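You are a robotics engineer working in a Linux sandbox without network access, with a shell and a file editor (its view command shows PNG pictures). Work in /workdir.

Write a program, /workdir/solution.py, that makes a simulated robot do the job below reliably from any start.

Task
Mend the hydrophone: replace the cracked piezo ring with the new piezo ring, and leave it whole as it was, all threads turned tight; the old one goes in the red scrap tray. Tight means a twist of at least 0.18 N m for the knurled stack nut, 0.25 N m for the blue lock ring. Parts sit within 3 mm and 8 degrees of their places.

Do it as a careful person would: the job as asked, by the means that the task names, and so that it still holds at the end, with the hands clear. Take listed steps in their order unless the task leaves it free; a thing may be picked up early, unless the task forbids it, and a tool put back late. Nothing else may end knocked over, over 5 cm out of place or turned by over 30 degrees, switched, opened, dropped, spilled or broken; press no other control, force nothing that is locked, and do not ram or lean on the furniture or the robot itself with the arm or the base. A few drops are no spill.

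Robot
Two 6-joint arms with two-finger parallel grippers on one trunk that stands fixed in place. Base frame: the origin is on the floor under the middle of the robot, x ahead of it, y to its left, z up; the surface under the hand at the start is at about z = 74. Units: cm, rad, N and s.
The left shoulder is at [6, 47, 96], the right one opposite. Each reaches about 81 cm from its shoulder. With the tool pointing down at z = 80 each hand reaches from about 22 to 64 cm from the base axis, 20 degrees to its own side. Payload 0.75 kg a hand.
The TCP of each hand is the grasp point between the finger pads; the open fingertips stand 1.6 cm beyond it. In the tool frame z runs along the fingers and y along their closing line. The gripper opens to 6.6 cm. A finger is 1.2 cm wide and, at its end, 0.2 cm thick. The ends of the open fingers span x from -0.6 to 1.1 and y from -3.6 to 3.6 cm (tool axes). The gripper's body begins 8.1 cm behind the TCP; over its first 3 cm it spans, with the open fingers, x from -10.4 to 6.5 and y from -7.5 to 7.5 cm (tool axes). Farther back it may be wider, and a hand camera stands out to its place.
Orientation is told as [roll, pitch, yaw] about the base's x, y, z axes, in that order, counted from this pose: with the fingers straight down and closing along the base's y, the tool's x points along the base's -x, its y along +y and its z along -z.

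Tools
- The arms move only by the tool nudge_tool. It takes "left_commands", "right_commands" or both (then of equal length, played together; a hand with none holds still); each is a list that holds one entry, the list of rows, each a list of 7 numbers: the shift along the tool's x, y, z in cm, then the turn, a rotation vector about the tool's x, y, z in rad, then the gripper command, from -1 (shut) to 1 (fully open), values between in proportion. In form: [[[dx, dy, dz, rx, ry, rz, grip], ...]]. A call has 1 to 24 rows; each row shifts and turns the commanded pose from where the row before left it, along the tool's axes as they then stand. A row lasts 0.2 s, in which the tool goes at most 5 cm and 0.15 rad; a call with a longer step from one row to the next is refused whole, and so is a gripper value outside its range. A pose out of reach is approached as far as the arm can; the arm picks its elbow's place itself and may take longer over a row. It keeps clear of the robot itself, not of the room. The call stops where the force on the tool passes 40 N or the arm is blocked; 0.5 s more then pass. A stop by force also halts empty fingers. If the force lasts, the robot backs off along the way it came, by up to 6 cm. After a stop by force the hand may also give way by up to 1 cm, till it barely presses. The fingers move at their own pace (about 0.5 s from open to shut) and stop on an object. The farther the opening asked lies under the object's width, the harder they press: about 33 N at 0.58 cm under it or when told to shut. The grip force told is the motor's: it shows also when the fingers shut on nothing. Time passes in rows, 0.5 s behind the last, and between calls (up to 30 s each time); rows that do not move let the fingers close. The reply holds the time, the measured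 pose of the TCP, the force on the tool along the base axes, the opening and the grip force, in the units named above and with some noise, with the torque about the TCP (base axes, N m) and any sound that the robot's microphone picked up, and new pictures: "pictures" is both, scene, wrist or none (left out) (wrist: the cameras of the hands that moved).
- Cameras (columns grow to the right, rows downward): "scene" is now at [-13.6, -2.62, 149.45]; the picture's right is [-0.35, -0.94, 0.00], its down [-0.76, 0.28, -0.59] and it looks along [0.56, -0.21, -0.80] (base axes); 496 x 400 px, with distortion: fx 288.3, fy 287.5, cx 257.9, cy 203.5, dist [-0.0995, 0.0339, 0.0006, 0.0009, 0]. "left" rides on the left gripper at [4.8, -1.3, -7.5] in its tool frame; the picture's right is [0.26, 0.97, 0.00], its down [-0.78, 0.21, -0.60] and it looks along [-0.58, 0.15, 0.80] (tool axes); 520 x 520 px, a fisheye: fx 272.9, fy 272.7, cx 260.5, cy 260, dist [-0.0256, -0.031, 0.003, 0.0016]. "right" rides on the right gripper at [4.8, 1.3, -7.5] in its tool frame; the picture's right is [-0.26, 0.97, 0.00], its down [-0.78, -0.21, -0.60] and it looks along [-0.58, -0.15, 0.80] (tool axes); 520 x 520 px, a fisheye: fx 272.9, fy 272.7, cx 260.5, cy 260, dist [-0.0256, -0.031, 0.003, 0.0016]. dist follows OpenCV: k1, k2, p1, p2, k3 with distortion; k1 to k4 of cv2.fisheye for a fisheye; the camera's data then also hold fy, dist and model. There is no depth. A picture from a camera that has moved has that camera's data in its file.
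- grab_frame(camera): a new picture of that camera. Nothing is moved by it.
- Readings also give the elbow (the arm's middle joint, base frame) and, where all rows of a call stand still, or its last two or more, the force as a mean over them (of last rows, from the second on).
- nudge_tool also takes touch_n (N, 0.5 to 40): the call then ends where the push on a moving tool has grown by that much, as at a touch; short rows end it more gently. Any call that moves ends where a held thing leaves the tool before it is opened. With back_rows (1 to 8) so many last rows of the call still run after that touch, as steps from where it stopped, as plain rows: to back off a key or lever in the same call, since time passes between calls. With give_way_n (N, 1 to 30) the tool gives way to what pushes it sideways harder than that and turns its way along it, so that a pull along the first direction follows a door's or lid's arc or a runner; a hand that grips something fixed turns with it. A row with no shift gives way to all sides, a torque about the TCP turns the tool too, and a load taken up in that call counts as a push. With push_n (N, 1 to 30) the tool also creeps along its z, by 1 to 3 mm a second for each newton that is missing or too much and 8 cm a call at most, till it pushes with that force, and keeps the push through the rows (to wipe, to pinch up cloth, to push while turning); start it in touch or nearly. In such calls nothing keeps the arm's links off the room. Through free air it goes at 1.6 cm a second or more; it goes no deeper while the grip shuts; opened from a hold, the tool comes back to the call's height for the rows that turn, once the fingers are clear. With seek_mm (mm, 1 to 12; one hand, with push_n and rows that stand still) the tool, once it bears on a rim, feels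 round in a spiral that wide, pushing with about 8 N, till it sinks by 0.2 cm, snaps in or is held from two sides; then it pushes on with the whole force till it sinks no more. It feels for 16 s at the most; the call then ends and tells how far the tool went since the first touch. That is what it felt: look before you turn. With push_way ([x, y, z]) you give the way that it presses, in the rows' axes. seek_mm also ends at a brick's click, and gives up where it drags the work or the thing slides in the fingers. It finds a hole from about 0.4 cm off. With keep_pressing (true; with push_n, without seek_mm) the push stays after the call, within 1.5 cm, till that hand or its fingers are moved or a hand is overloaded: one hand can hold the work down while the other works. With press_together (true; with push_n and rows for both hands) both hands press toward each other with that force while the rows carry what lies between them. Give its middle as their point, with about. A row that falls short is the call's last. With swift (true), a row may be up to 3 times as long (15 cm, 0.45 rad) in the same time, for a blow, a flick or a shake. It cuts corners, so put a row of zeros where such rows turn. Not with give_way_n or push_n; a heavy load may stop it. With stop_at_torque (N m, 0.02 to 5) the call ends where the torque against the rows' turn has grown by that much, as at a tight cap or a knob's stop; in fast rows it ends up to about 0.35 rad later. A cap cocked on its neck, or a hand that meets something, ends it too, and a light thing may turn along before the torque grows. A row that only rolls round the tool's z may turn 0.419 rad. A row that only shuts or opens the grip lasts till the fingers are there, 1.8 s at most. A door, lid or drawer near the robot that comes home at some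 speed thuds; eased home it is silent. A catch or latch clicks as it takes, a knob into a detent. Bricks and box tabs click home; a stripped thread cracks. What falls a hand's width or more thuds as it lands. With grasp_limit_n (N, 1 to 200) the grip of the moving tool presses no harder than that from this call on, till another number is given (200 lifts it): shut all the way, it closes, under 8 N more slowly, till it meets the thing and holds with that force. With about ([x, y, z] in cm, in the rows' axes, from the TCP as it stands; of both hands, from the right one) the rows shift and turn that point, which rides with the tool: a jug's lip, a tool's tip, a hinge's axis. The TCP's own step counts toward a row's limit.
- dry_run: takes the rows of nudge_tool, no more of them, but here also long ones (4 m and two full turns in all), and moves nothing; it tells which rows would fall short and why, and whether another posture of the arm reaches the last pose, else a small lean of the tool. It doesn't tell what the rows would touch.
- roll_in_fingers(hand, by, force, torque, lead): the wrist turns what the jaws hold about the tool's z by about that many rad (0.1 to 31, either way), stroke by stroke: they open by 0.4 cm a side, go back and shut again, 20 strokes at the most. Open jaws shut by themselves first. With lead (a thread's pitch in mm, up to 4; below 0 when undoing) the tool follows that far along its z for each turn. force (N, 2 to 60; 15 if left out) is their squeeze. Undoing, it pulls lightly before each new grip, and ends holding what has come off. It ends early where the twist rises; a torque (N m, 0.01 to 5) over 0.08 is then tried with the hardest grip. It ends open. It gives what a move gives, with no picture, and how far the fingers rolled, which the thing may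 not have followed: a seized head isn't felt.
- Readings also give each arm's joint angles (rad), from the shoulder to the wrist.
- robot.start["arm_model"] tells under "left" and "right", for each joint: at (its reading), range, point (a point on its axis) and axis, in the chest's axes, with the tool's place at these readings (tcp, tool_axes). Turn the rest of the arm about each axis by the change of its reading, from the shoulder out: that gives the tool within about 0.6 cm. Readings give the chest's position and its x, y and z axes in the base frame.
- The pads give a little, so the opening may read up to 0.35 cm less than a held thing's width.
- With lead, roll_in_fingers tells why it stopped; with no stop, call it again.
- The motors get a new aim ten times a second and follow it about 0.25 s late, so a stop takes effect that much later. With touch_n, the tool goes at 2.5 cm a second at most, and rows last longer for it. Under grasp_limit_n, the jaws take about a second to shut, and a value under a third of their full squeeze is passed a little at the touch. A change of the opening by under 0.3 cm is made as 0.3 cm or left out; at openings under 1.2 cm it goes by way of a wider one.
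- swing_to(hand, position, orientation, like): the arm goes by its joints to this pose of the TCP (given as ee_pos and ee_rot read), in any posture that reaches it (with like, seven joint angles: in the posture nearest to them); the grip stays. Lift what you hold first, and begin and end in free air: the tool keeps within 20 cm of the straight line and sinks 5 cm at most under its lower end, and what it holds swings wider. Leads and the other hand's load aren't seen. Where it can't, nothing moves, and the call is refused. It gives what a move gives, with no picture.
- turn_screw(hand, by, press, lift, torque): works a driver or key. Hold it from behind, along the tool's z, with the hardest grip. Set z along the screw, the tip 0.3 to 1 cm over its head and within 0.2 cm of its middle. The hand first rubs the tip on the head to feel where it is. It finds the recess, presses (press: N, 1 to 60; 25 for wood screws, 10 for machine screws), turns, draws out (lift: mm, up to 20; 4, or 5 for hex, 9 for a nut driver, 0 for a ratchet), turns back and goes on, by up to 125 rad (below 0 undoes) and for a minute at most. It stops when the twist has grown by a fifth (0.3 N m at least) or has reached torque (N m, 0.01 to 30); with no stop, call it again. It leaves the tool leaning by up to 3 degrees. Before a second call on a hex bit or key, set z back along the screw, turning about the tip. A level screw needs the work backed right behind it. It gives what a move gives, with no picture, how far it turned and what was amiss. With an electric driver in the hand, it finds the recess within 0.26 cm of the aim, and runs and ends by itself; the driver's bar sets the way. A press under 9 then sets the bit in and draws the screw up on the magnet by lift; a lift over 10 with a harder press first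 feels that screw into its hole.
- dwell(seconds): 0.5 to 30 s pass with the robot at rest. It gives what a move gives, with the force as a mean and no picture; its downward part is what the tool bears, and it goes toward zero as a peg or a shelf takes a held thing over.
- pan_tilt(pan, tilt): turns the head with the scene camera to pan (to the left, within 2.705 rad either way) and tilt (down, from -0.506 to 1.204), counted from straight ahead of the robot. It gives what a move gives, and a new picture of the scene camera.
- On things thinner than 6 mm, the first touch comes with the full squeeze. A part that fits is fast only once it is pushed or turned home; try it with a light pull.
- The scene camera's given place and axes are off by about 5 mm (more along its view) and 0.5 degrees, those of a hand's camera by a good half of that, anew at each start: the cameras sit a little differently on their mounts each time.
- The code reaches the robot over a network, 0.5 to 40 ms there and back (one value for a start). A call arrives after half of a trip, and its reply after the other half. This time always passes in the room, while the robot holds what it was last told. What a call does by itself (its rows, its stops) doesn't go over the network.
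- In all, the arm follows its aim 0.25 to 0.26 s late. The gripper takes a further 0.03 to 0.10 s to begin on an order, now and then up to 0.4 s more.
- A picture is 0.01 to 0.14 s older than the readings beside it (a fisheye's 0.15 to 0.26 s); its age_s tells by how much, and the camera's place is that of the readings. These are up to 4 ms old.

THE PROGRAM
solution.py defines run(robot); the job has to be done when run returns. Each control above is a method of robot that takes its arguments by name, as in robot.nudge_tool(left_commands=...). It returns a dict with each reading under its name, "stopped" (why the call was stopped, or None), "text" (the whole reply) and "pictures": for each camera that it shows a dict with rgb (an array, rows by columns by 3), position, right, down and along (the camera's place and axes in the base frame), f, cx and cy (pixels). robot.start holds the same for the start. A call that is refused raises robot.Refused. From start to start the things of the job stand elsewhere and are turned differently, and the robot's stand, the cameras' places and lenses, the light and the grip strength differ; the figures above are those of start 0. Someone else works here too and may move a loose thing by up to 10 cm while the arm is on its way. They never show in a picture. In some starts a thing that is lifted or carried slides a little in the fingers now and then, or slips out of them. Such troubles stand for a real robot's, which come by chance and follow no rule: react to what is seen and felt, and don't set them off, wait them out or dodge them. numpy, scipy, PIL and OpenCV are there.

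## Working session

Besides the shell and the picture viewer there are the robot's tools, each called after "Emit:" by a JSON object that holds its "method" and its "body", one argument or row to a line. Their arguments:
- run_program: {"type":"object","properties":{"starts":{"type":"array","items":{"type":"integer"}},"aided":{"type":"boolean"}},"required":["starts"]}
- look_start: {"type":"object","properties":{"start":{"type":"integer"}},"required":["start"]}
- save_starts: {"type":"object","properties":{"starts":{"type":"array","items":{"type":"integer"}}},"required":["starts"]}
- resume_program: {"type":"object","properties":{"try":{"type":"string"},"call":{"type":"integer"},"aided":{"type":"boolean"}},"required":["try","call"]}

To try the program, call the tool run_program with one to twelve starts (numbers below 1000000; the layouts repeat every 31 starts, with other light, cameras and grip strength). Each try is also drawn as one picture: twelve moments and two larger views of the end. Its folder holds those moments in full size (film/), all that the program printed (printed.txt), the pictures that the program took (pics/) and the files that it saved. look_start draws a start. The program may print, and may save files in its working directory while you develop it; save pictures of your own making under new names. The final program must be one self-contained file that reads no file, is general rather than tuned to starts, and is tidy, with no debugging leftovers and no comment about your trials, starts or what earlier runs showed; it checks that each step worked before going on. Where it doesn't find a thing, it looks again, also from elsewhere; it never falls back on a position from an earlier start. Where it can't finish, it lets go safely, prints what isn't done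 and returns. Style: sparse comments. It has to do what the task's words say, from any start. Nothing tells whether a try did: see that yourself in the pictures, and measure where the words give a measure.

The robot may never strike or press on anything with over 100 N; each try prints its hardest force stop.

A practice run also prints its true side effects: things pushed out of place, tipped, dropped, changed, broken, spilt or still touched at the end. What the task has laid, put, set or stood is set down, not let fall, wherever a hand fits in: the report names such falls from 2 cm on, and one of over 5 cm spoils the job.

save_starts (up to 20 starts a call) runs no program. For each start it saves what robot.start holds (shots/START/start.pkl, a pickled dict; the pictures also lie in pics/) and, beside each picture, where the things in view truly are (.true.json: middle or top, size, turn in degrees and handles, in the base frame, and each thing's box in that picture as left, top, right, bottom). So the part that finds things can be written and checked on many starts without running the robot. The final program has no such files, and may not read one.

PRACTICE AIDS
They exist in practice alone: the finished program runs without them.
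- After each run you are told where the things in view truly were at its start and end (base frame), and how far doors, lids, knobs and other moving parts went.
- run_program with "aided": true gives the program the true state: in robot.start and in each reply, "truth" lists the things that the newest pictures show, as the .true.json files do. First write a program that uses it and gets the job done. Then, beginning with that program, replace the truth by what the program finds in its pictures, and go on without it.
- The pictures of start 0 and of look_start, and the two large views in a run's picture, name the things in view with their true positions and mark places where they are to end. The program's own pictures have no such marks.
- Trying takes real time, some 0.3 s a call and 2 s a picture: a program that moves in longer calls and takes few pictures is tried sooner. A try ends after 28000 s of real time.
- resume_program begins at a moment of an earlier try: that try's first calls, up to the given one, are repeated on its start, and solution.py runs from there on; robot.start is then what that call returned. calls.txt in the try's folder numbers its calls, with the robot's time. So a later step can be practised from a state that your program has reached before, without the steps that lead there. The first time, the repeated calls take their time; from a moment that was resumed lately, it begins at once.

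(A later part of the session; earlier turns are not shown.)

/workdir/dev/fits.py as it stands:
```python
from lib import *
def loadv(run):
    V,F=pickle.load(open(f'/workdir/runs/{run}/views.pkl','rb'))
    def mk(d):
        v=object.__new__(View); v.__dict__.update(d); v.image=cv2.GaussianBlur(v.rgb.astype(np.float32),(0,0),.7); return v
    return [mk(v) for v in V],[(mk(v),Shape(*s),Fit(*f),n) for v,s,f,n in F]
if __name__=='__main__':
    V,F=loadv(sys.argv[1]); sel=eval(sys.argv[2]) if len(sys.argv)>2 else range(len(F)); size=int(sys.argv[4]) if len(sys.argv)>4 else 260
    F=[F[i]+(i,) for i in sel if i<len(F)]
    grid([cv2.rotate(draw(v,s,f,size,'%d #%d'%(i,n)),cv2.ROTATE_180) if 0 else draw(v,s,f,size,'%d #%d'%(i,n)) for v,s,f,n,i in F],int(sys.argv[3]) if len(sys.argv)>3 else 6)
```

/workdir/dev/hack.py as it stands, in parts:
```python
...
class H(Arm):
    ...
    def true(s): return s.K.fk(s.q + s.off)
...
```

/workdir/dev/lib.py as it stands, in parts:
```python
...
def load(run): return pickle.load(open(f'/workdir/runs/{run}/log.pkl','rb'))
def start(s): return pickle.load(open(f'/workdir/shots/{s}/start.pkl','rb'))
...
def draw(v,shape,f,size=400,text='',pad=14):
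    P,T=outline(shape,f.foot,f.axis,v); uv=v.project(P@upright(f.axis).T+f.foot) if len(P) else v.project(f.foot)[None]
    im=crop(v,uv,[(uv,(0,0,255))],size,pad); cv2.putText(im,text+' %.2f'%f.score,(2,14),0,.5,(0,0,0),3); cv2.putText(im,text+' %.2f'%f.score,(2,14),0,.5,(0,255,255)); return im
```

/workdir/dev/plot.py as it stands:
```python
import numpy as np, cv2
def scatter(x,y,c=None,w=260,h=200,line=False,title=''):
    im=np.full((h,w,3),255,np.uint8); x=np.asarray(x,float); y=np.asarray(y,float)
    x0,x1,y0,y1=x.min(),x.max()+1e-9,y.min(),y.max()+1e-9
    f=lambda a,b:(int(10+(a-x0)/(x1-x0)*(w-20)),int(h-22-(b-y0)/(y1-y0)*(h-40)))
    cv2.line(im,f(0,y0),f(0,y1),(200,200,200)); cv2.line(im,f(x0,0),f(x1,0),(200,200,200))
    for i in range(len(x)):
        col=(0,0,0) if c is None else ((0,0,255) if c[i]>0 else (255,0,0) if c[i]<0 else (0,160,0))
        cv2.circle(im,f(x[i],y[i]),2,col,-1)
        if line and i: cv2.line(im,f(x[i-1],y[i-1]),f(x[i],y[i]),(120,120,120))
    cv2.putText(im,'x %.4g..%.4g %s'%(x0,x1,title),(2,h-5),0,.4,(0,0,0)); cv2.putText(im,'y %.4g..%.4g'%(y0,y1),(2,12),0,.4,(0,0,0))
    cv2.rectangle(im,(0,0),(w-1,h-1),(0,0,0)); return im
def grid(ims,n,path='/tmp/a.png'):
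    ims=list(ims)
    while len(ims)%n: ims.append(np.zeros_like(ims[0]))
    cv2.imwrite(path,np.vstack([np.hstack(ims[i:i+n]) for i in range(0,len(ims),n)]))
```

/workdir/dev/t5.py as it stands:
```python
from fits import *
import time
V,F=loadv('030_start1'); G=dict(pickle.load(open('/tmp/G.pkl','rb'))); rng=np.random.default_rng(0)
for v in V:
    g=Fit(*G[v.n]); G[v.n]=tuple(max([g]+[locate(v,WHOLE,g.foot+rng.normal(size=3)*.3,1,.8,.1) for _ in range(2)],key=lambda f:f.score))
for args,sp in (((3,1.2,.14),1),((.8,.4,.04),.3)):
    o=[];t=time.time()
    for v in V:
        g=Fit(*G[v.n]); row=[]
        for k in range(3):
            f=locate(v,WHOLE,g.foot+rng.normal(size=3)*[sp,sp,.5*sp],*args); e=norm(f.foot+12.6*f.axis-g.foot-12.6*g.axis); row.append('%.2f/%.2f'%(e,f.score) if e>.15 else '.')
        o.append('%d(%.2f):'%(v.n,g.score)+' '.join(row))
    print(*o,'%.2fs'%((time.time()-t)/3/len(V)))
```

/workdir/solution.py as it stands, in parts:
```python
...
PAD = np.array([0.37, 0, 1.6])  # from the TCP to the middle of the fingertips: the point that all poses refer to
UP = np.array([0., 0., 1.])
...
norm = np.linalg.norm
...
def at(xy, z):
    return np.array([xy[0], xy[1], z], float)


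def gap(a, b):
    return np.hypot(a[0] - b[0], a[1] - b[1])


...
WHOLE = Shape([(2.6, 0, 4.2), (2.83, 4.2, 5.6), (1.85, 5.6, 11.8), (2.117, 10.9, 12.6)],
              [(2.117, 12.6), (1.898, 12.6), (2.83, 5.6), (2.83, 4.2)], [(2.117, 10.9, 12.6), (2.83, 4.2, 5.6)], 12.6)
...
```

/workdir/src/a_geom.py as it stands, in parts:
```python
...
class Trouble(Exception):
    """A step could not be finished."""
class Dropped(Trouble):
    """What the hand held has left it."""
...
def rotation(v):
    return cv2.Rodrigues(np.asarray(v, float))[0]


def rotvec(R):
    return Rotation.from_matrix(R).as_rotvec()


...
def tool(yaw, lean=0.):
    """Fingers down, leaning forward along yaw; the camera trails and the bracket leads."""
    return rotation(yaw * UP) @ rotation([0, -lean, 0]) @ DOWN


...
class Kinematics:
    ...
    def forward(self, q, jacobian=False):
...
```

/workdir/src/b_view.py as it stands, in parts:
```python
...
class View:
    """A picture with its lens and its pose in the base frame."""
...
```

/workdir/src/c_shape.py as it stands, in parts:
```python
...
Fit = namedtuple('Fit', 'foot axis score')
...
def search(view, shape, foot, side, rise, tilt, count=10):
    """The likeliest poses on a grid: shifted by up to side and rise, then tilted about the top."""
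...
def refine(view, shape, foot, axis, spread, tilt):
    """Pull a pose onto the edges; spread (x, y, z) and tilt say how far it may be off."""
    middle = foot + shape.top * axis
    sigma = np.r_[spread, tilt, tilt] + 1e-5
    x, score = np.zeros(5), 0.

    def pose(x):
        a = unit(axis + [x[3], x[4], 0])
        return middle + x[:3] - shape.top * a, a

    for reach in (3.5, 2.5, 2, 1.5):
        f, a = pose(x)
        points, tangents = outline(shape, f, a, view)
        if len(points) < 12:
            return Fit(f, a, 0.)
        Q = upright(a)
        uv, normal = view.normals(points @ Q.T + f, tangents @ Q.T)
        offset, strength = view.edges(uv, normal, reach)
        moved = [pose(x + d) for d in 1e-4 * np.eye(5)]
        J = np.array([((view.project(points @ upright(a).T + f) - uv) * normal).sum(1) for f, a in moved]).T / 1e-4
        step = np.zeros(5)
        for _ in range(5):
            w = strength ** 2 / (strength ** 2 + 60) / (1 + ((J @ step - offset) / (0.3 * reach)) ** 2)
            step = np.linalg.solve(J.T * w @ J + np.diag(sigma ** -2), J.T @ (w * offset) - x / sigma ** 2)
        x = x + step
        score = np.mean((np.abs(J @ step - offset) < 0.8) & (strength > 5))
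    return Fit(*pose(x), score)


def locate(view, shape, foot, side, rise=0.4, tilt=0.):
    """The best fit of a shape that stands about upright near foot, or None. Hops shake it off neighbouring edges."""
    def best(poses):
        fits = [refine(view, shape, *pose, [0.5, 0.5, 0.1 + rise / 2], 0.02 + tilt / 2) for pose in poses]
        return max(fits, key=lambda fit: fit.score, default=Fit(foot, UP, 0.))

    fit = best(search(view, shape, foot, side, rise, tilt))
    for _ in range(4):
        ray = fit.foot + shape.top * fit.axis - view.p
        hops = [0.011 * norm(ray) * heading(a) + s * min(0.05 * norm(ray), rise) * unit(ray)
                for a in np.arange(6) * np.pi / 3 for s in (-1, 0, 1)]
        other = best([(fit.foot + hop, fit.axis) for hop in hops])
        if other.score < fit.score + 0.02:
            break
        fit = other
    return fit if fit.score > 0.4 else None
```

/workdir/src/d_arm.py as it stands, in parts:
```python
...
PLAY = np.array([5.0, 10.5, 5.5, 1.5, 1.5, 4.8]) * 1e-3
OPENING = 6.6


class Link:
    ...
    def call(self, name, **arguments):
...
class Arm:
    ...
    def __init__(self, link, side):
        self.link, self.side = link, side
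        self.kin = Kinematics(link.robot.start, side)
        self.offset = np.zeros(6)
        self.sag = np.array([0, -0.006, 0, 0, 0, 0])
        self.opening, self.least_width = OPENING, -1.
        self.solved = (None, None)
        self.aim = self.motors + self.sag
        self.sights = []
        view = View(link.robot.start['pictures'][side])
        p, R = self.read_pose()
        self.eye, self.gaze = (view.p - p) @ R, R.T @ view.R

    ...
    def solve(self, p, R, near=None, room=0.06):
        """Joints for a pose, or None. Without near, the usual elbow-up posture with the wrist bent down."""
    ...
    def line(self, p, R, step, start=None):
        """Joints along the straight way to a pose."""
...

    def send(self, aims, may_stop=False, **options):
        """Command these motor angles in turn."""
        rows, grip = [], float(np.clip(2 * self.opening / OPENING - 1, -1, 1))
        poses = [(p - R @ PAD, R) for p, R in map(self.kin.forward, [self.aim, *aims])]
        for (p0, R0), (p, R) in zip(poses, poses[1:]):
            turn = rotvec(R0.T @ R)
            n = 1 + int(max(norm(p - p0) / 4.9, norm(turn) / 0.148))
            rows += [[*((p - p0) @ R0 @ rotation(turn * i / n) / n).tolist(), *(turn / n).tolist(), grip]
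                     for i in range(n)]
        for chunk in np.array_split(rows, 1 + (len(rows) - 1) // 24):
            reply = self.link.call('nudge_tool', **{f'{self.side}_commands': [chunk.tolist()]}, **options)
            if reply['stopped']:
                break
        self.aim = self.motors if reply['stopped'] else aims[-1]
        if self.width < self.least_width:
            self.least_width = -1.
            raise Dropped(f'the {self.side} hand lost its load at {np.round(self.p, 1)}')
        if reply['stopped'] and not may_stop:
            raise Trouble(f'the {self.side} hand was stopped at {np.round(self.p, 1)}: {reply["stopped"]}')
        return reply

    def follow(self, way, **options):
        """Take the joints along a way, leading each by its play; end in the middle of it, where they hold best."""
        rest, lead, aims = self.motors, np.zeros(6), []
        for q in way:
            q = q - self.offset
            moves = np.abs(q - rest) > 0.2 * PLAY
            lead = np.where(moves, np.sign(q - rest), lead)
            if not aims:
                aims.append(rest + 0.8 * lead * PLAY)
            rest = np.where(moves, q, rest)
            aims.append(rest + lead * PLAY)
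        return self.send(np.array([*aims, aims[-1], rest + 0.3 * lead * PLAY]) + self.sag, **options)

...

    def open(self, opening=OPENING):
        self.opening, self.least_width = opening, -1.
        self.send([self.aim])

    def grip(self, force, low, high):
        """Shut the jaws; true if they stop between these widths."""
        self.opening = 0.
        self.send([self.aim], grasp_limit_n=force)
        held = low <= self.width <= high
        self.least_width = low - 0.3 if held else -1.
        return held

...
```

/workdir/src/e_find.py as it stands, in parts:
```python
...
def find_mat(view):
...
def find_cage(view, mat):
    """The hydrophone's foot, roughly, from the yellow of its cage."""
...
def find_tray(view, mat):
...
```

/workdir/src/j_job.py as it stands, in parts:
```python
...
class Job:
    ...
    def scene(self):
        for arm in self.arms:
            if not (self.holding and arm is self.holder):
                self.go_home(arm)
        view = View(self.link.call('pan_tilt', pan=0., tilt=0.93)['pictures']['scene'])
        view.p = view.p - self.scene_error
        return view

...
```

```bash
cd /workdir && python - <<'E'
s=open('src/c_shape.py').read()
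s=s.replace("score = np.mean((np.abs(J @ step - offset) < 0.8) & (strength > 5))","score = np.mean(np.exp(-((J @ step - offset) / 0.7) ** 2) * strength ** 2 / (strength ** 2 + 20))")
s=s.replace("if other.score < fit.score + 0.02:","if other.score < fit.score + 0.01:").replace("fit.score > 0.4 else","fit.score > 0.35 else")
open('src/c_shape.py','w').write(s)
E
cd dev && sed -i 's/g=Fit(\*G\[v.n\]); G\[v.n\]=tuple(max(\[g\]+/g=Fit(*G[v.n]); G[v.n]=tuple(max([refine(v,WHOLE,g.foot,g.axis,[1,1,1],.1)]+/; s/\[sp,sp,.5\*sp\]/[sp,sp,.3*sp]/' t5.py && python t5.py
```

```text
5(0.66):. . . 7(0.67):. 0.20/0.56 . 9(0.73):3.34/0.56 3.34/0.57 . 11(0.67):. 2.62/0.51 2.61/0.52 13(0.70):. . . 17(0.63):. . . 32(0.63):. . . 34(0.69):. . . 36(0.67):2.98/0.54 . . 38(0.67):. . . 40(0.67):. . . 42(0.62):. . . 45(0.62):. 1.75/0.54 . 57(0.63):. . . 61(0.70):. . . 63(0.66):. . . 65(0.71):. . . 67(0.77):. . . 69(0.71):. . . 0.62s
5(0.66):. . . 7(0.67):. . . 9(0.73):. . . 11(0.67):. 0.98/0.57 . 13(0.70):. . . 17(0.63):. . . 32(0.63):. . . 34(0.69):. . . 36(0.67):3.01/0.55 . . 38(0.67):. . . 40(0.67):. . . 42(0.62):. . . 45(0.62):. . . 57(0.63):. . . 61(0.70):. . . 63(0.66):. . . 65(0.71):. . . 67(0.77):. . . 69(0.71):. . . 0.29s
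```

```bash
cd /workdir/dev && cat > t6.py <<'E'
from fits import *
V,F=loadv('030_start1'); G=dict(pickle.load(open('/tmp/G.pkl','rb'))); rng=np.random.default_rng(1)
ims=[]
for v in V:
    if v.n in (9,11,36):
        g=Fit(*G[v.n]); g=max([refine(v,WHOLE,g.foot,g.axis,[1,1,1],.1)]+[locate(v,WHOLE,g.foot+rng.normal(size=3)*.3,1,.8,.1) for _ in range(3)],key=lambda f:f.score)
        top=g.foot+12.6*g.axis; print(v.n,top,np.degrees(g.axis[:2]),norm(top-v.p))
        for k in range(4):
            f0=g.foot+rng.normal(size=3)*[1,1,.3]
            P=search(v,WHOLE,f0,3,1.2,.14); print('  ',(f0-g.foot),[round(float(norm(f+12.6*a-top)),2) for f,a in P])
            f=locate(v,WHOLE,f0,3,1.2,.14); ims.append(draw(v,WHOLE,f,240,'#%d'%v.n,20))
grid(ims,6)
E
python t6.py
```

```text
9 [44.463 -7.165 86.683] [ 0.756 -0.129] 22.84901857425051
   [0.294 0.028 0.164] [1.08, 0.19, 1.8, 1.75, 2.1, 2.05, 2.35, 2.28, 2.37, 3.15]
   [-0.736 -0.163 -0.145] [1.0, 0.27, 1.44, 1.89, 1.89, 1.9, 1.94, 2.38, 3.87, 3.72]
   [ 0.599  0.04  -0.088] [0.94, 0.35, 1.92, 1.92, 1.96, 3.01, 2.65, 2.64, 2.7, 2.98]
   [-0.782 -0.257  0.002] [0.85, 1.82, 1.86, 2.22, 2.04, 2.12, 2.32, 3.93, 3.62, 3.9]
11 [44.343 -7.212 86.636] [ 0.819 -0.231] 20.27950762252609
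   [ 2.118 -1.112 -0.113] [0.99, 0.13, 1.33, 5.25, 5.56, 4.57, 3.81, 3.51, 3.49, 3.81]
   [2.043 0.647 0.199] [0.65, 0.66, 1.43, 1.09, 3.7, 3.44, 3.6, 3.7, 3.4, 4.2]
   [-0.514 -1.648  0.05 ] [0.81, 1.21, 1.09, 2.43, 2.2, 2.05, 2.21, 2.75, 2.51, 2.5]
   [ 0.109 -1.227 -0.205] [0.68, 0.22, 1.11, 1.42, 2.35, 2.5, 2.15, 2.3, 2.4, 2.35]
36 [43.519 -9.466 86.655] [-0.138 -0.376] 21.31182446604793
   [-0.818  0.732 -0.15 ] [1.01, 0.26, 1.82, 1.9, 1.84, 1.18, 1.43, 1.81, 1.83, 2.02]
   [ 0.879 -1.072  0.274] [0.3, 0.98, 1.0, 2.17, 1.66, 1.61, 2.21, 1.57, 1.88, 4.25]
   [-0.02  -1.249 -0.094] [0.34, 0.95, 0.94, 1.85, 1.85, 1.9, 1.8, 1.89, 2.53, 2.24]
   [ 0.054  0.273 -0.295] [1.14, 0.13, 1.77, 1.98, 1.96, 4.15, 2.34, 4.29, 2.55, 3.75]
```

View /tmp/a.png

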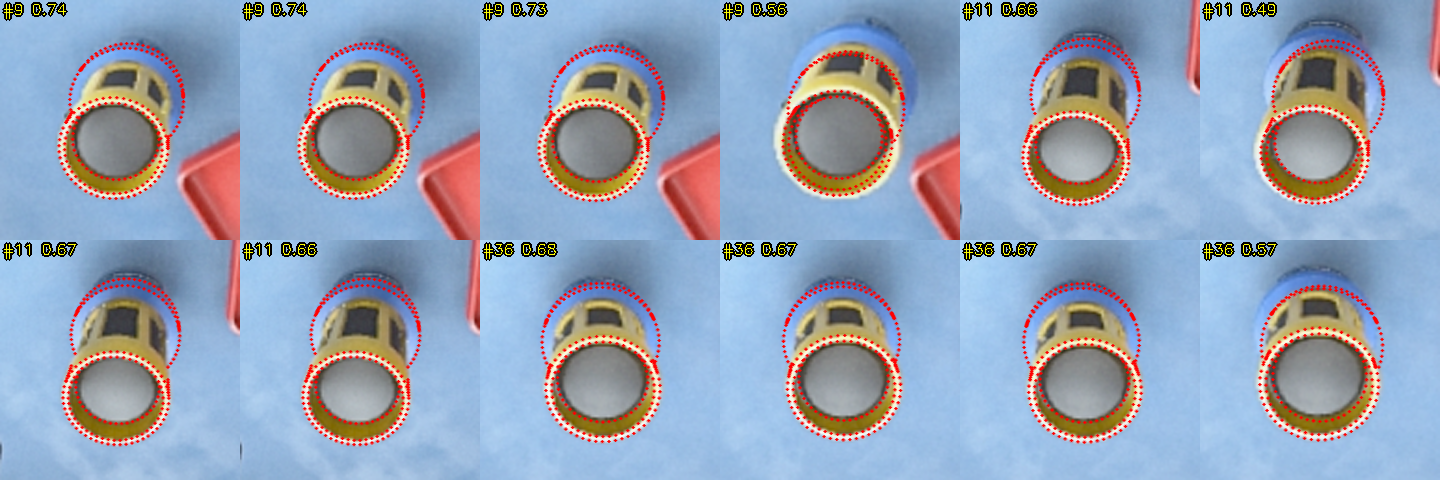

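```bash
cd /workdir && sed -i 's/for reach in (3.5, 2.5, 2, 1.5):/for reach in (2, 2, 1.5, 1.5):/' src/c_shape.py && cd dev && python t5.py
```

```text
5(0.66):. . . 7(0.67):. 0.19/0.56 . 9(0.74):. . . 11(0.58):0.42/0.63 0.20/0.67 0.21/0.66 13(0.70):. . . 17(0.63):. . . 32(0.63):. . . 34(0.69):. . . 36(0.68):. . . 38(0.68):. . . 40(0.67):. . . 42(0.62):. . . 45(0.62):. . . 57(0.63):. . . 61(0.70):. . . 63(0.67):. . . 65(0.71):. . . 67(0.77):. . . 69(0.71):. . . 0.51s
5(0.66):. . . 7(0.67):. . . 9(0.74):. . . 11(0.58):0.70/0.48 0.79/0.50 0.78/0.49 13(0.70):. . . 17(0.63):. . . 32(0.63):. . . 34(0.69):. . . 36(0.68):. . . 38(0.68):. . . 40(0.67):. . . 42(0.62):. . . 45(0.62):. . . 57(0.63):. . . 61(0.70):. . . 63(0.67):. . . 65(0.71):. . . 67(0.77):. . . 69(0.71):. . . 0.25s
```

```bash
cd /workdir/dev && cat t1.py && cat > t7.py <<'E'
from lib import *
rows=[]
for s in [*range(20),*range(31,51)]:
    r=start(s); v=View(r['pictures']['scene']); T={t['name']:t for t in json.load(open(glob.glob(f'/workdir/shots/{s}/pics/*scene.true.json')[0])) if 'centre' in t} if 0 else None
    f=glob.glob(f'/workdir/shots/{s}/**/*scene*.true.json',recursive=True)[0]; J=json.load(open(f)); J=J if isinstance(J,list) else J.get('things',J); T={t['name']:t for t in J if 'centre' in t}
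    mat=find_mat(v); c=find_cage(v,mat); t=find_tray(v,mat)
    if c is None or t is None or 'yellow guard cage' not in T or 'red scrap tray' not in T: print(s,'none'); continue
    ec=(c-T['yellow guard cage']['centre'])[:2]; et=(t.middle-T['red scrap tray']['centre'])[:2]; rows.append(np.r_[s,ec,et,ec-et])
rows=np.array(rows); print(rows.round(1)); print(np.median(rows,0),rows.std(0))
E
python t7.py
```

```text
from lib import *
import time
t0=time.time()
for s in list(range(20))+list(range(31,51)):
    S=start(s); v=View(S['pictures']['scene'])
    T=json.load(open(glob.glob(f'/workdir/shots/{s%31}/pics/*scene.true.json')[0])); T=T if isinstance(T,list) else T.get('things',T); d={t['name']:t for t in T}
    g=lambda n:np.array(d[n].get('centre') or d[n].get('top'))[:2]
    m=find_mat(v); c=find_cage(v,m); t=find_tray(v,m)
    known=body_blocks(at(g('yellow guard cage'),74) if c is None else c)+([tray_block(t)] if t else [])
    st=find_strays(v,m,known,True)
    print(s,np.array(m),'cage',None if c is None else (c[:2]-g('yellow guard cage')).round(1),'tray',t and ((t.middle[:2]-g('red scrap tray')).round(1),round((np.degrees(t.angle)-d['red scrap tray']['yaw']+90)%180-90)),'ring',*[(p[:2]-g('piezo ring')).round(1) for p in st[:4]])
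print(time.time()-t0)
3 none
11 none
31 none
50 none
[[ 0.  -0.5 -0.2  0.2 -0.2 -0.7 -0. ]
 [ 1.  -2.5  1.  -0.2  0.7 -2.2  0.3]
 [ 2.  -0.1  1.1  0.7  1.2 -0.7 -0.1]
 [ 4.  -0.2 -0.5  0.7 -0.7 -1.   0.2]
 [ 5.  -1.2  0.1  1.7  0.  -3.   0. ]
 [ 6.   0.6  0.4  2.4  0.7 -1.8 -0.3]
 [ 7.   0.6  0.8  1.9  0.6 -1.3  0.2]
 [ 8.  -0.5  0.9  0.2  0.9 -0.7 -0. ]
 [ 9.   0.2 -0.4  0.8 -0.5 -0.6  0.1]
 [10.  -1.7  1.5  0.7  1.1 -2.4  0.5]
 [12.  -1.   1.   1.5  0.8 -2.5  0.1]
 [13.  -3.3  0.9 -0.7  0.3 -2.6  0.6]
 [14.  -0.6 -0.8  0.8 -0.8 -1.3 -0. ]
 [15.  -0.6 -0.5  0.5 -0.4 -1.1 -0.1]
 [16.  -0.9 -0.6  2.3 -0.5 -3.1 -0. ]
 [17.  -1.   2.5  1.1  1.9 -2.1  0.6]
 [18.  -1.5 -0.2  0.8 -0.6 -2.3  0.4]
 [19.  -0.7  0.1  0.7  0.2 -1.4 -0. ]
 [32.  -0.6  0.1  0.1  0.3 -0.7 -0.1]
 [33.  -0.5 -0.1  0.3  0.1 -0.8 -0.1]
 [34.  -1.7  0.4 -0.9  1.9 -0.8 -1.5]
 [35.  -1.5  0.7 -0.3  0.8 -1.1 -0. ]
 [36.  -1.4  0.6  0.1  0.7 -1.5 -0.1]
 [37.  -1.9 -0.4  0.8  0.4 -2.7 -0.8]
 [38.   0.1  0.   1.3 -0.1 -1.1  0.1]
 [39.  -2.5  0.8  0.1  0.3 -2.6  0.5]
 [40.  -2.9  0.4 -0.6 -0.1 -2.4  0.6]
 [41.  -0.6  1.3 -0.   1.3 -0.6  0.1]
 [42.  -1.5  0.2 -0.6 -0.3 -0.9  0.5]
 [43.  -1.5  0.9  1.1  0.9 -2.7  0.1]
 [44.  -1.2  0.5  1.8  0.  -2.9  0.5]
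 [45.  -0.4 -0.   0.7  0.1 -1.1 -0.1]
 [46.  -1.7 -0.3 -1.  -0.  -0.7 -0.3]
 [47.  -1.   0.5  0.2  0.9 -1.2 -0.4]
 [48.  -1.   1.7  1.7  1.4 -2.7  0.3]
 [49.  -0.5 -0.   1.2  0.  -1.7 -0. ]]
[25.5   -0.967  0.378  0.674  0.278 -1.393  0.004] [16.328  0.889  0.709  0.858  0.688  0.819  0.397]
```

```bash
cd /workdir && python - <<'E'
s=open('src/d_arm.py').read()
s=s.replace("""        self.opening, self.least_width = OPENING, -1.
        self.solved""","""        self.opening = self.told = OPENING
        self.least_width = -1.
        self.solved""")
a=s.index("    def send(self"); b=s.index("    def open(self")
s=s[:a]+'''    def sweep(self, p, R, start):
        """Joints on the way to a pose in free air: the tool goes straight and turns as the joints do."""
        q = self.solve(p, R)
        if q is None:
            raise Trouble(f'the {self.side} hand cannot reach {np.round(p, 1)}')
        p0, way = self.kin.forward(start)[0], []
        for s in np.linspace(0, 1, 2 + int(max(norm(p - p0) / 4, np.abs((q - start) / PACE).max())))[1:]:
            between = start + s * (q - start)
            straight = self.solve(p0 + s * (p - p0), self.kin.forward(between)[1], between)
            way.append(between if straight is None else straight)
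        return way

    def send(self, aims=(), may_stop=False, **options):
        """Set the jaws, then command these motor angles in turn."""
        if self.opening != self.told or not len(aims):
            aims = [self.aim, *aims]
        rows, grip = [], float(np.clip(2 * self.opening / OPENING - 1, -1, 1))
        poses = [(p - R @ PAD, R) for p, R in map(self.kin.forward, [self.aim, *aims])]
        for (p0, R0), (p, R) in zip(poses, poses[1:]):
            turn = rotvec(R0.T @ R)
            n = 1 + int(max(norm(p - p0) / 4.9, norm(turn) / (0.44 if options.get('swift') else 0.148)))
            rows += [[*((p - p0) @ R0 @ rotation(turn * i / n) / n).tolist(), *(turn / n).tolist(), grip]
                     for i in range(n)]
        for chunk in np.array_split(rows, 1 + (len(rows) - 1) // 24):
            reply = self.link.call('nudge_tool', **{f'{self.side}_commands': [chunk.tolist()]}, **options)
            if reply['stopped']:
                break
        self.aim, self.told = self.motors if reply['stopped'] else aims[-1], self.opening
        if self.width < self.least_width:
            self.least_width = -1.
            raise Dropped(f'the {self.side} hand lost its load at {np.round(self.p, 1)}')
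        if reply['stopped'] and not may_stop:
            raise Trouble(f'the {self.side} hand was stopped at {np.round(self.p, 1)}: {reply["stopped"]}')
        return reply

    def follow(self, way, exact=False, **options):
        """Take the joints along a way, leading each by its play; an exact move ends in the middle of the play."""
        rest, lead, aims = self.motors, np.zeros(6), []
        for q in way:
            q = q - self.offset
            moves = np.abs(q - rest) > 0.2 * PLAY
            lead = np.where(moves, np.sign(q - rest), lead)
            if exact and not aims:
                aims.append(rest + 0.8 * lead * PLAY)
            rest = np.where(moves, q, rest)
            aims.append(rest + lead * PLAY)
        if exact:
            aims += [aims[-1], rest + 0.3 * lead * PLAY]
        return self.send(np.array(aims) + self.sag, **options)

    def shift(self, p, R=None, step=3., **options):
        return self.follow(self.line(p, self.R if R is None else R, step), **options)

    def settle(self, p, R, within=0.1, step=1., free=True):
        """Move till the readings agree with a pose; in free air, learn from the misses how the joints sag."""
        for _ in range(6 if free else 3):
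            if norm(self.p - p) < within and norm(rotvec(self.R.T @ R)) < 0.03:
                break
            way = self.line(p, R, step)
            self.follow(way, exact=True)
            miss = np.clip(way[-1] - self.q, -0.02, 0.02)
            self.sag = self.sag + free * np.where(np.abs(miss) > 0.006, 0.7, 0.3) * miss

    def spin(self, p, yaw, by, rise=0., step=0.13, **options):
        """Turn the upright tool about the vertical through p."""
        q, way = self.q, []
        for s in np.linspace(0, 1, 2 + int(abs(by) / step))[1:]:
            q = self.solve(p + s * rise * UP, tool(yaw + s * by), q, room=0.01)
            if q is None:
                raise Trouble(f'the {self.side} wrist cannot turn that far')
            way.append(q)
        return self.follow(way, swift=step > 0.14, **options)

    def go(self, p, R, level):
        """Up to a level, across and down again, unless the hand is as good as there."""
        way = [self.q]
        if gap(self.p, p) > 4 or norm(rotvec(self.R.T @ R)) > 0.3:
            if self.p[2] < level - 0.7:
                way += self.line(at(self.p, level), self.R, 3.)
                way += way[-1:]
            way += self.sweep(at(p, max(level, p[2])), R, way[-1])
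            way += way[-1:]
        if norm(self.kin.forward(way[-1])[0] - p) > 0.5:
            way += self.line(p, R, 3., way[-1])
        if way[1:]:
            self.follow(way[1:], swift=True)
        if norm(self.p - p) > 2.5:
            raise Trouble(f'the {self.side} arm got no further than {np.round(self.p, 1)}')

'''+s[b:]
s=s.replace("self.send([self.aim])","self.send()").replace("self.send([self.aim], ","self.send(")
s=s.replace("OPENING = 6.6\n","PACE = np.array([0.14, 0.14, 0.14, 0.2, 0.2, 0.35])\nOPENING = 6.6\n")
open('src/d_arm.py','w').write(s)
E
sed -n 1,8p src/d_arm.py; cat runs/030_start1/calls.txt | sed -n 1,30p | cut -c1-200; cat runs/030_start1/printed.txt | tail -30 | cut -c1-300
```

```text
# How far each joint's command has to lead before friction lets the joint go.
PLAY = np.array([5.0, 10.5, 5.5, 1.5, 1.5, 4.8]) * 1e-3
PACE = np.array([0.14, 0.14, 0.14, 0.2, 0.2, 0.35])
OPENING = 6.6


1 3.2 s nudge_tool
2 5.5 s nudge_tool
3 6.5 s pan_tilt
4 10.9 s nudge_tool
5 11.6 s nudge_tool
6 14.7 s nudge_tool
7 15.4 s nudge_tool
8 17.8 s nudge_tool
9 18.5 s nudge_tool
10 21.4 s nudge_tool
11 22.2 s nudge_tool
12 24.5 s nudge_tool
13 25.2 s nudge_tool
14 31.2 s nudge_tool
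15 32.2 s pan_tilt
16 36.3 s nudge_tool
17 37.0 s nudge_tool
18 39.5 s nudge_tool
19 40.8 s nudge_tool
20 42.1 s nudge_tool
21 43.9 s nudge_tool
22 45.2 s nudge_tool
23 46.5 s nudge_tool
24 47.9 s nudge_tool
25 49.6 s nudge_tool
26 51.6 s nudge_tool
27 52.3 s nudge_tool
28 53.6 s nudge_tool
29 55.5 s nudge_tool
30 58.9 s nudge_tool
)]
                                                                                                ~~~~~~^^^^^^^^^^^^^^^^^^^
  File "solution.py", line 1125, in move
    if not self.pick(arm, part, poses[0]):
                                ~~~~~^^^
TypeError: 'NoneType' object is not subscriptable
```

```bash
cd /workdir/dev && cat t3.py && cat lay.py && python lay.py | head -40
```

```text
from lib import *
import time
ims=[]
def layout(s):
    S=start(s); v=View(S['pictures']['scene'])
    T=json.load(open(glob.glob(f'/workdir/shots/{s%31}/pics/*scene.true.json')[0])); T=T if isinstance(T,list) else T.get('things',T); d={t['name']:t for t in T}
    g=lambda n:at(d[n].get('centre') or d[n].get('top'),74)
    class Rb: start=S
    l=Link(Rb); return [Arm(l,x) for x in ('left','right')],find_mat(v),g('yellow guard cage'),Tray(g('red scrap tray'),rad(d['red scrap tray']['yaw'])),g('piezo ring')
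def sketch(arms,mat,foot,tray,ring,P,s):
    im=np.full((220,320,3),255,np.uint8); px=lambda p:(int((35-p[1])*3.7),int((74-p[0])*3.7))
    cv2.rectangle(im,px((74,mat.left)),px((mat.front,mat.right)),(255,220,190),-1)
    cv2.fillPoly(im,[np.array([px(tray.middle+a*5.5*heading(tray.angle)+b*4.25*heading(tray.angle+np.pi/2)) for a,b in ((1,1),(1,-1),(-1,-1),(-1,1))])],(0,0,255))
    cv2.circle(im,px(ring),5,(120,120,120),-1); cv2.circle(im,px(foot),10,(0,200,255),1)
    if P:
        for c,r in zip(*hand_balls(*hold_pose(P.station,P.heading),1.2)): cv2.circle(im,px(c),int(r*3.7),(90,90,90),1)
        cv2.circle(im,px(P.station),10,(0,200,255),-1); cv2.polylines(im,[np.array([px(p) for p in P.route])],False,(0,0,0))
        for k,p in enumerate(P.spots): cv2.circle(im,px(p),[10,7,5][min(k,2)],(0,120,0),-1)
        cv2.circle(im,px(P.worker.kin.shoulder),int(56*3.7),(200,0,200))
    cv2.putText(im,'%s %s'%(s,P and (P.worker.side,P.margin)),(2,14),0,.5,(0,0,0)); return im
if __name__=='__main__':
  for s in range(20):
    L=layout(s); t=time.time()
    try: P=make_plan(*L)
    except Trouble: P=None
    print(s,'%.1fs'%(time.time()-t),end='; '); ims.append(sketch(*L,P,s))
  grid(ims,5)
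from lib import *
for s in range(20):
    T=json.load(open(glob.glob(f'/workdir/shots/{s}/pics/*scene.true.json')[0]))
    T=T if isinstance(T,list) else T.get('things',T)
    d={t['name']:t for t in T if 'centre' in t}
    o='%2d'%s
    for n in ('yellow guard cage','piezo ring','red scrap tray'):
        c=d.get(n,{'centre':[0,0]})['centre']; o+='  %s (%.0f,%.0f) L%.0f R%.0f'%(n.split()[-1],c[0],c[1],gap(c,(6,47)),gap(c,(6,-47)))
    print(o,'gland',(d['hydrophone body']['yaw']+90+180)%360-180)
S=start(1); print(S.keys()); print({k:v for k,v in S['pictures']['left'].items() if k!='rgb'})
r=load('021_start1')[12][2]; print(r.keys()); print(r['text'])
 0  cage (52,-16) L78 R56  ring (43,-1) L61 R59  tray (53,2) L65 R68 gland 2.0
 1  cage (45,-7) L66 R56  ring (50,6) L60 R69  tray (40,3) L55 R60 gland 3.0
 2  cage (46,-5) L66 R58  ring (49,5) L60 R68  tray (36,8) L49 R62 gland 55.0
 3  cage (47,-18) L76 R50  ring (66,-20) L91 R66  tray (0,0) L47 R47 gland -24.0
 4  cage (37,9) L49 R64  ring (51,2) L63 R67  tray (42,-6) L64 R55 gland -12.0
 5  cage (45,-2) L63 R59  ring (46,21) L48 R79  tray (52,9) L60 R73 gland 58.0
 6  cage (37,16) L43 R70  ring (55,-2) L69 R67  tray (51,12) L57 R74 gland 62.0
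 7  cage (38,10) L49 R65  ring (49,7) L59 R69  tray (54,-8) L73 R61 gland -38.0
 8  cage (50,-16) L76 R54  ring (50,0) L65 R65  tray (39,7) L52 R64 gland -66.0
 9  cage (45,-14) L72 R51  ring (54,-10) L75 R61  tray (43,13) L50 R71 gland 39.0
10  cage (46,-15) L74 R52  ring (36,12) L47 R66  tray (46,0) L62 R62 gland 46.0
11  cage (40,1) L57 R59  ring (32,14) L42 R66  tray (0,0) L47 R47 gland 11.0
12  cage (37,-8) L63 R50  ring (61,-6) L76 R68  tray (50,-1) L65 R64 gland 23.0
13  cage (45,-18) L76 R49  ring (40,6) L53 R63  tray (56,-5) L72 R65 gland 84.0
14  cage (38,-4) L60 R54  ring (56,-13) L78 R61  tray (54,2) L65 R69 gland 26.0
15  cage (42,11) L51 R69  ring (40,29) L38 R83  tray (57,11) L62 R77 gland -42.0
16  cage (52,-9) L72 R59  ring (39,10) L49 R66  tray (58,20) L59 R84 gland -37.0
17  cage (44,-22) L79 R46  ring (34,2) L54 R56  tray (49,-6) L68 R59 gland -61.0
18  cage (49,-14) L75 R54  ring (48,-3) L65 R61  tray (58,1) L69 R71 gland -44.0
19  cage (53,-13) L76 R58  ring (45,-14) L73 R51  tray (56,4) L66 R71 gland -39.0
dict_keys(['stopped', 'text', 't', 'left_ee_pos', 'left_ee_rot', 'left_wrist_force', 'left_ft_torque', 'left_grip_width', 'left_gripper_force', 'left_joint angles', 'left_elbow', 'right_ee_pos', 'right_ee_rot', 'right_wrist_force', 'right_ft_torque', 'right_grip_width', 'right_gripper_force', 'right_joint angles', 'right_elbow', 'chest position', 'chest axes', 'head pan, tilt', 'pictures', 'arm_model'])
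{'position': array([ 29.65,   7.26, 108.09]), 'right': array([-0.252,  0.968,  0.021]), 'down': array([0.784, 0.192, 0.59 ]), 'along': array([ 0.567,  0.165, -0.807]), 'f': 272.9, 'cx': 260.5, 'cy': 260.0, 'fy': 272.7, 'dist': array([-0.026, -0.031,  0.003,  0.002]), 'model': 'fisheye', 'age_s': 0.171}
dict_keys(['stopped', 'text', 't', 'left_ee_pos', 'left_ee_rot', 'left_wrist_force', 'left_ft_torque', 'left_grip_width', 'left_gripper_force', 'left_joint angles', 'left_elbow', 'right_ee_pos', 'right_ee_rot', 'right_wrist_force', 'right_ft_torque', 'right_grip_width', 'right_gripper_force', 'right_joint angles', 'right_elbow', "right joints allow a turn about the tool's z of", 'chest position', 'chest axes', 'head pan, tilt', 'truth', 'pictures'])
t: 209.0
left_ee_pos: [40.09, -13.22, 76.34]
left_ee_rot: [-0.016, 0.8, 2.444]
left_wrist_force: [-2.3, 3.5, 2.8]
left_ft_torque: [0.0, 0.0, 0.03]
left_grip_width: 1.55
left_gripper_force: 33.4
left_joint angles: [1.15, 1.108, 0.0, 0.941, 2.353, -0.48, 1.058]
left_elbow: [18.0, 20.09, 104.09]
right_ee_pos: [44.26, -15.61, 87.35]
right_ee_rot: [0.0, -0.002, -0.171]
right_wrist_force: [0.0, 0.9, 2.5]
right_ft_torque: [-0.09, -0.01, 0.0]
right_grip_width: 4.0
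right_gripper_force: 0.0
right_joint angles: [0.688, 0.579, 0.0, 1.351, 0.0, 1.213, 0.859]
right_elbow: [22.48, -33.4, 117.9]
```

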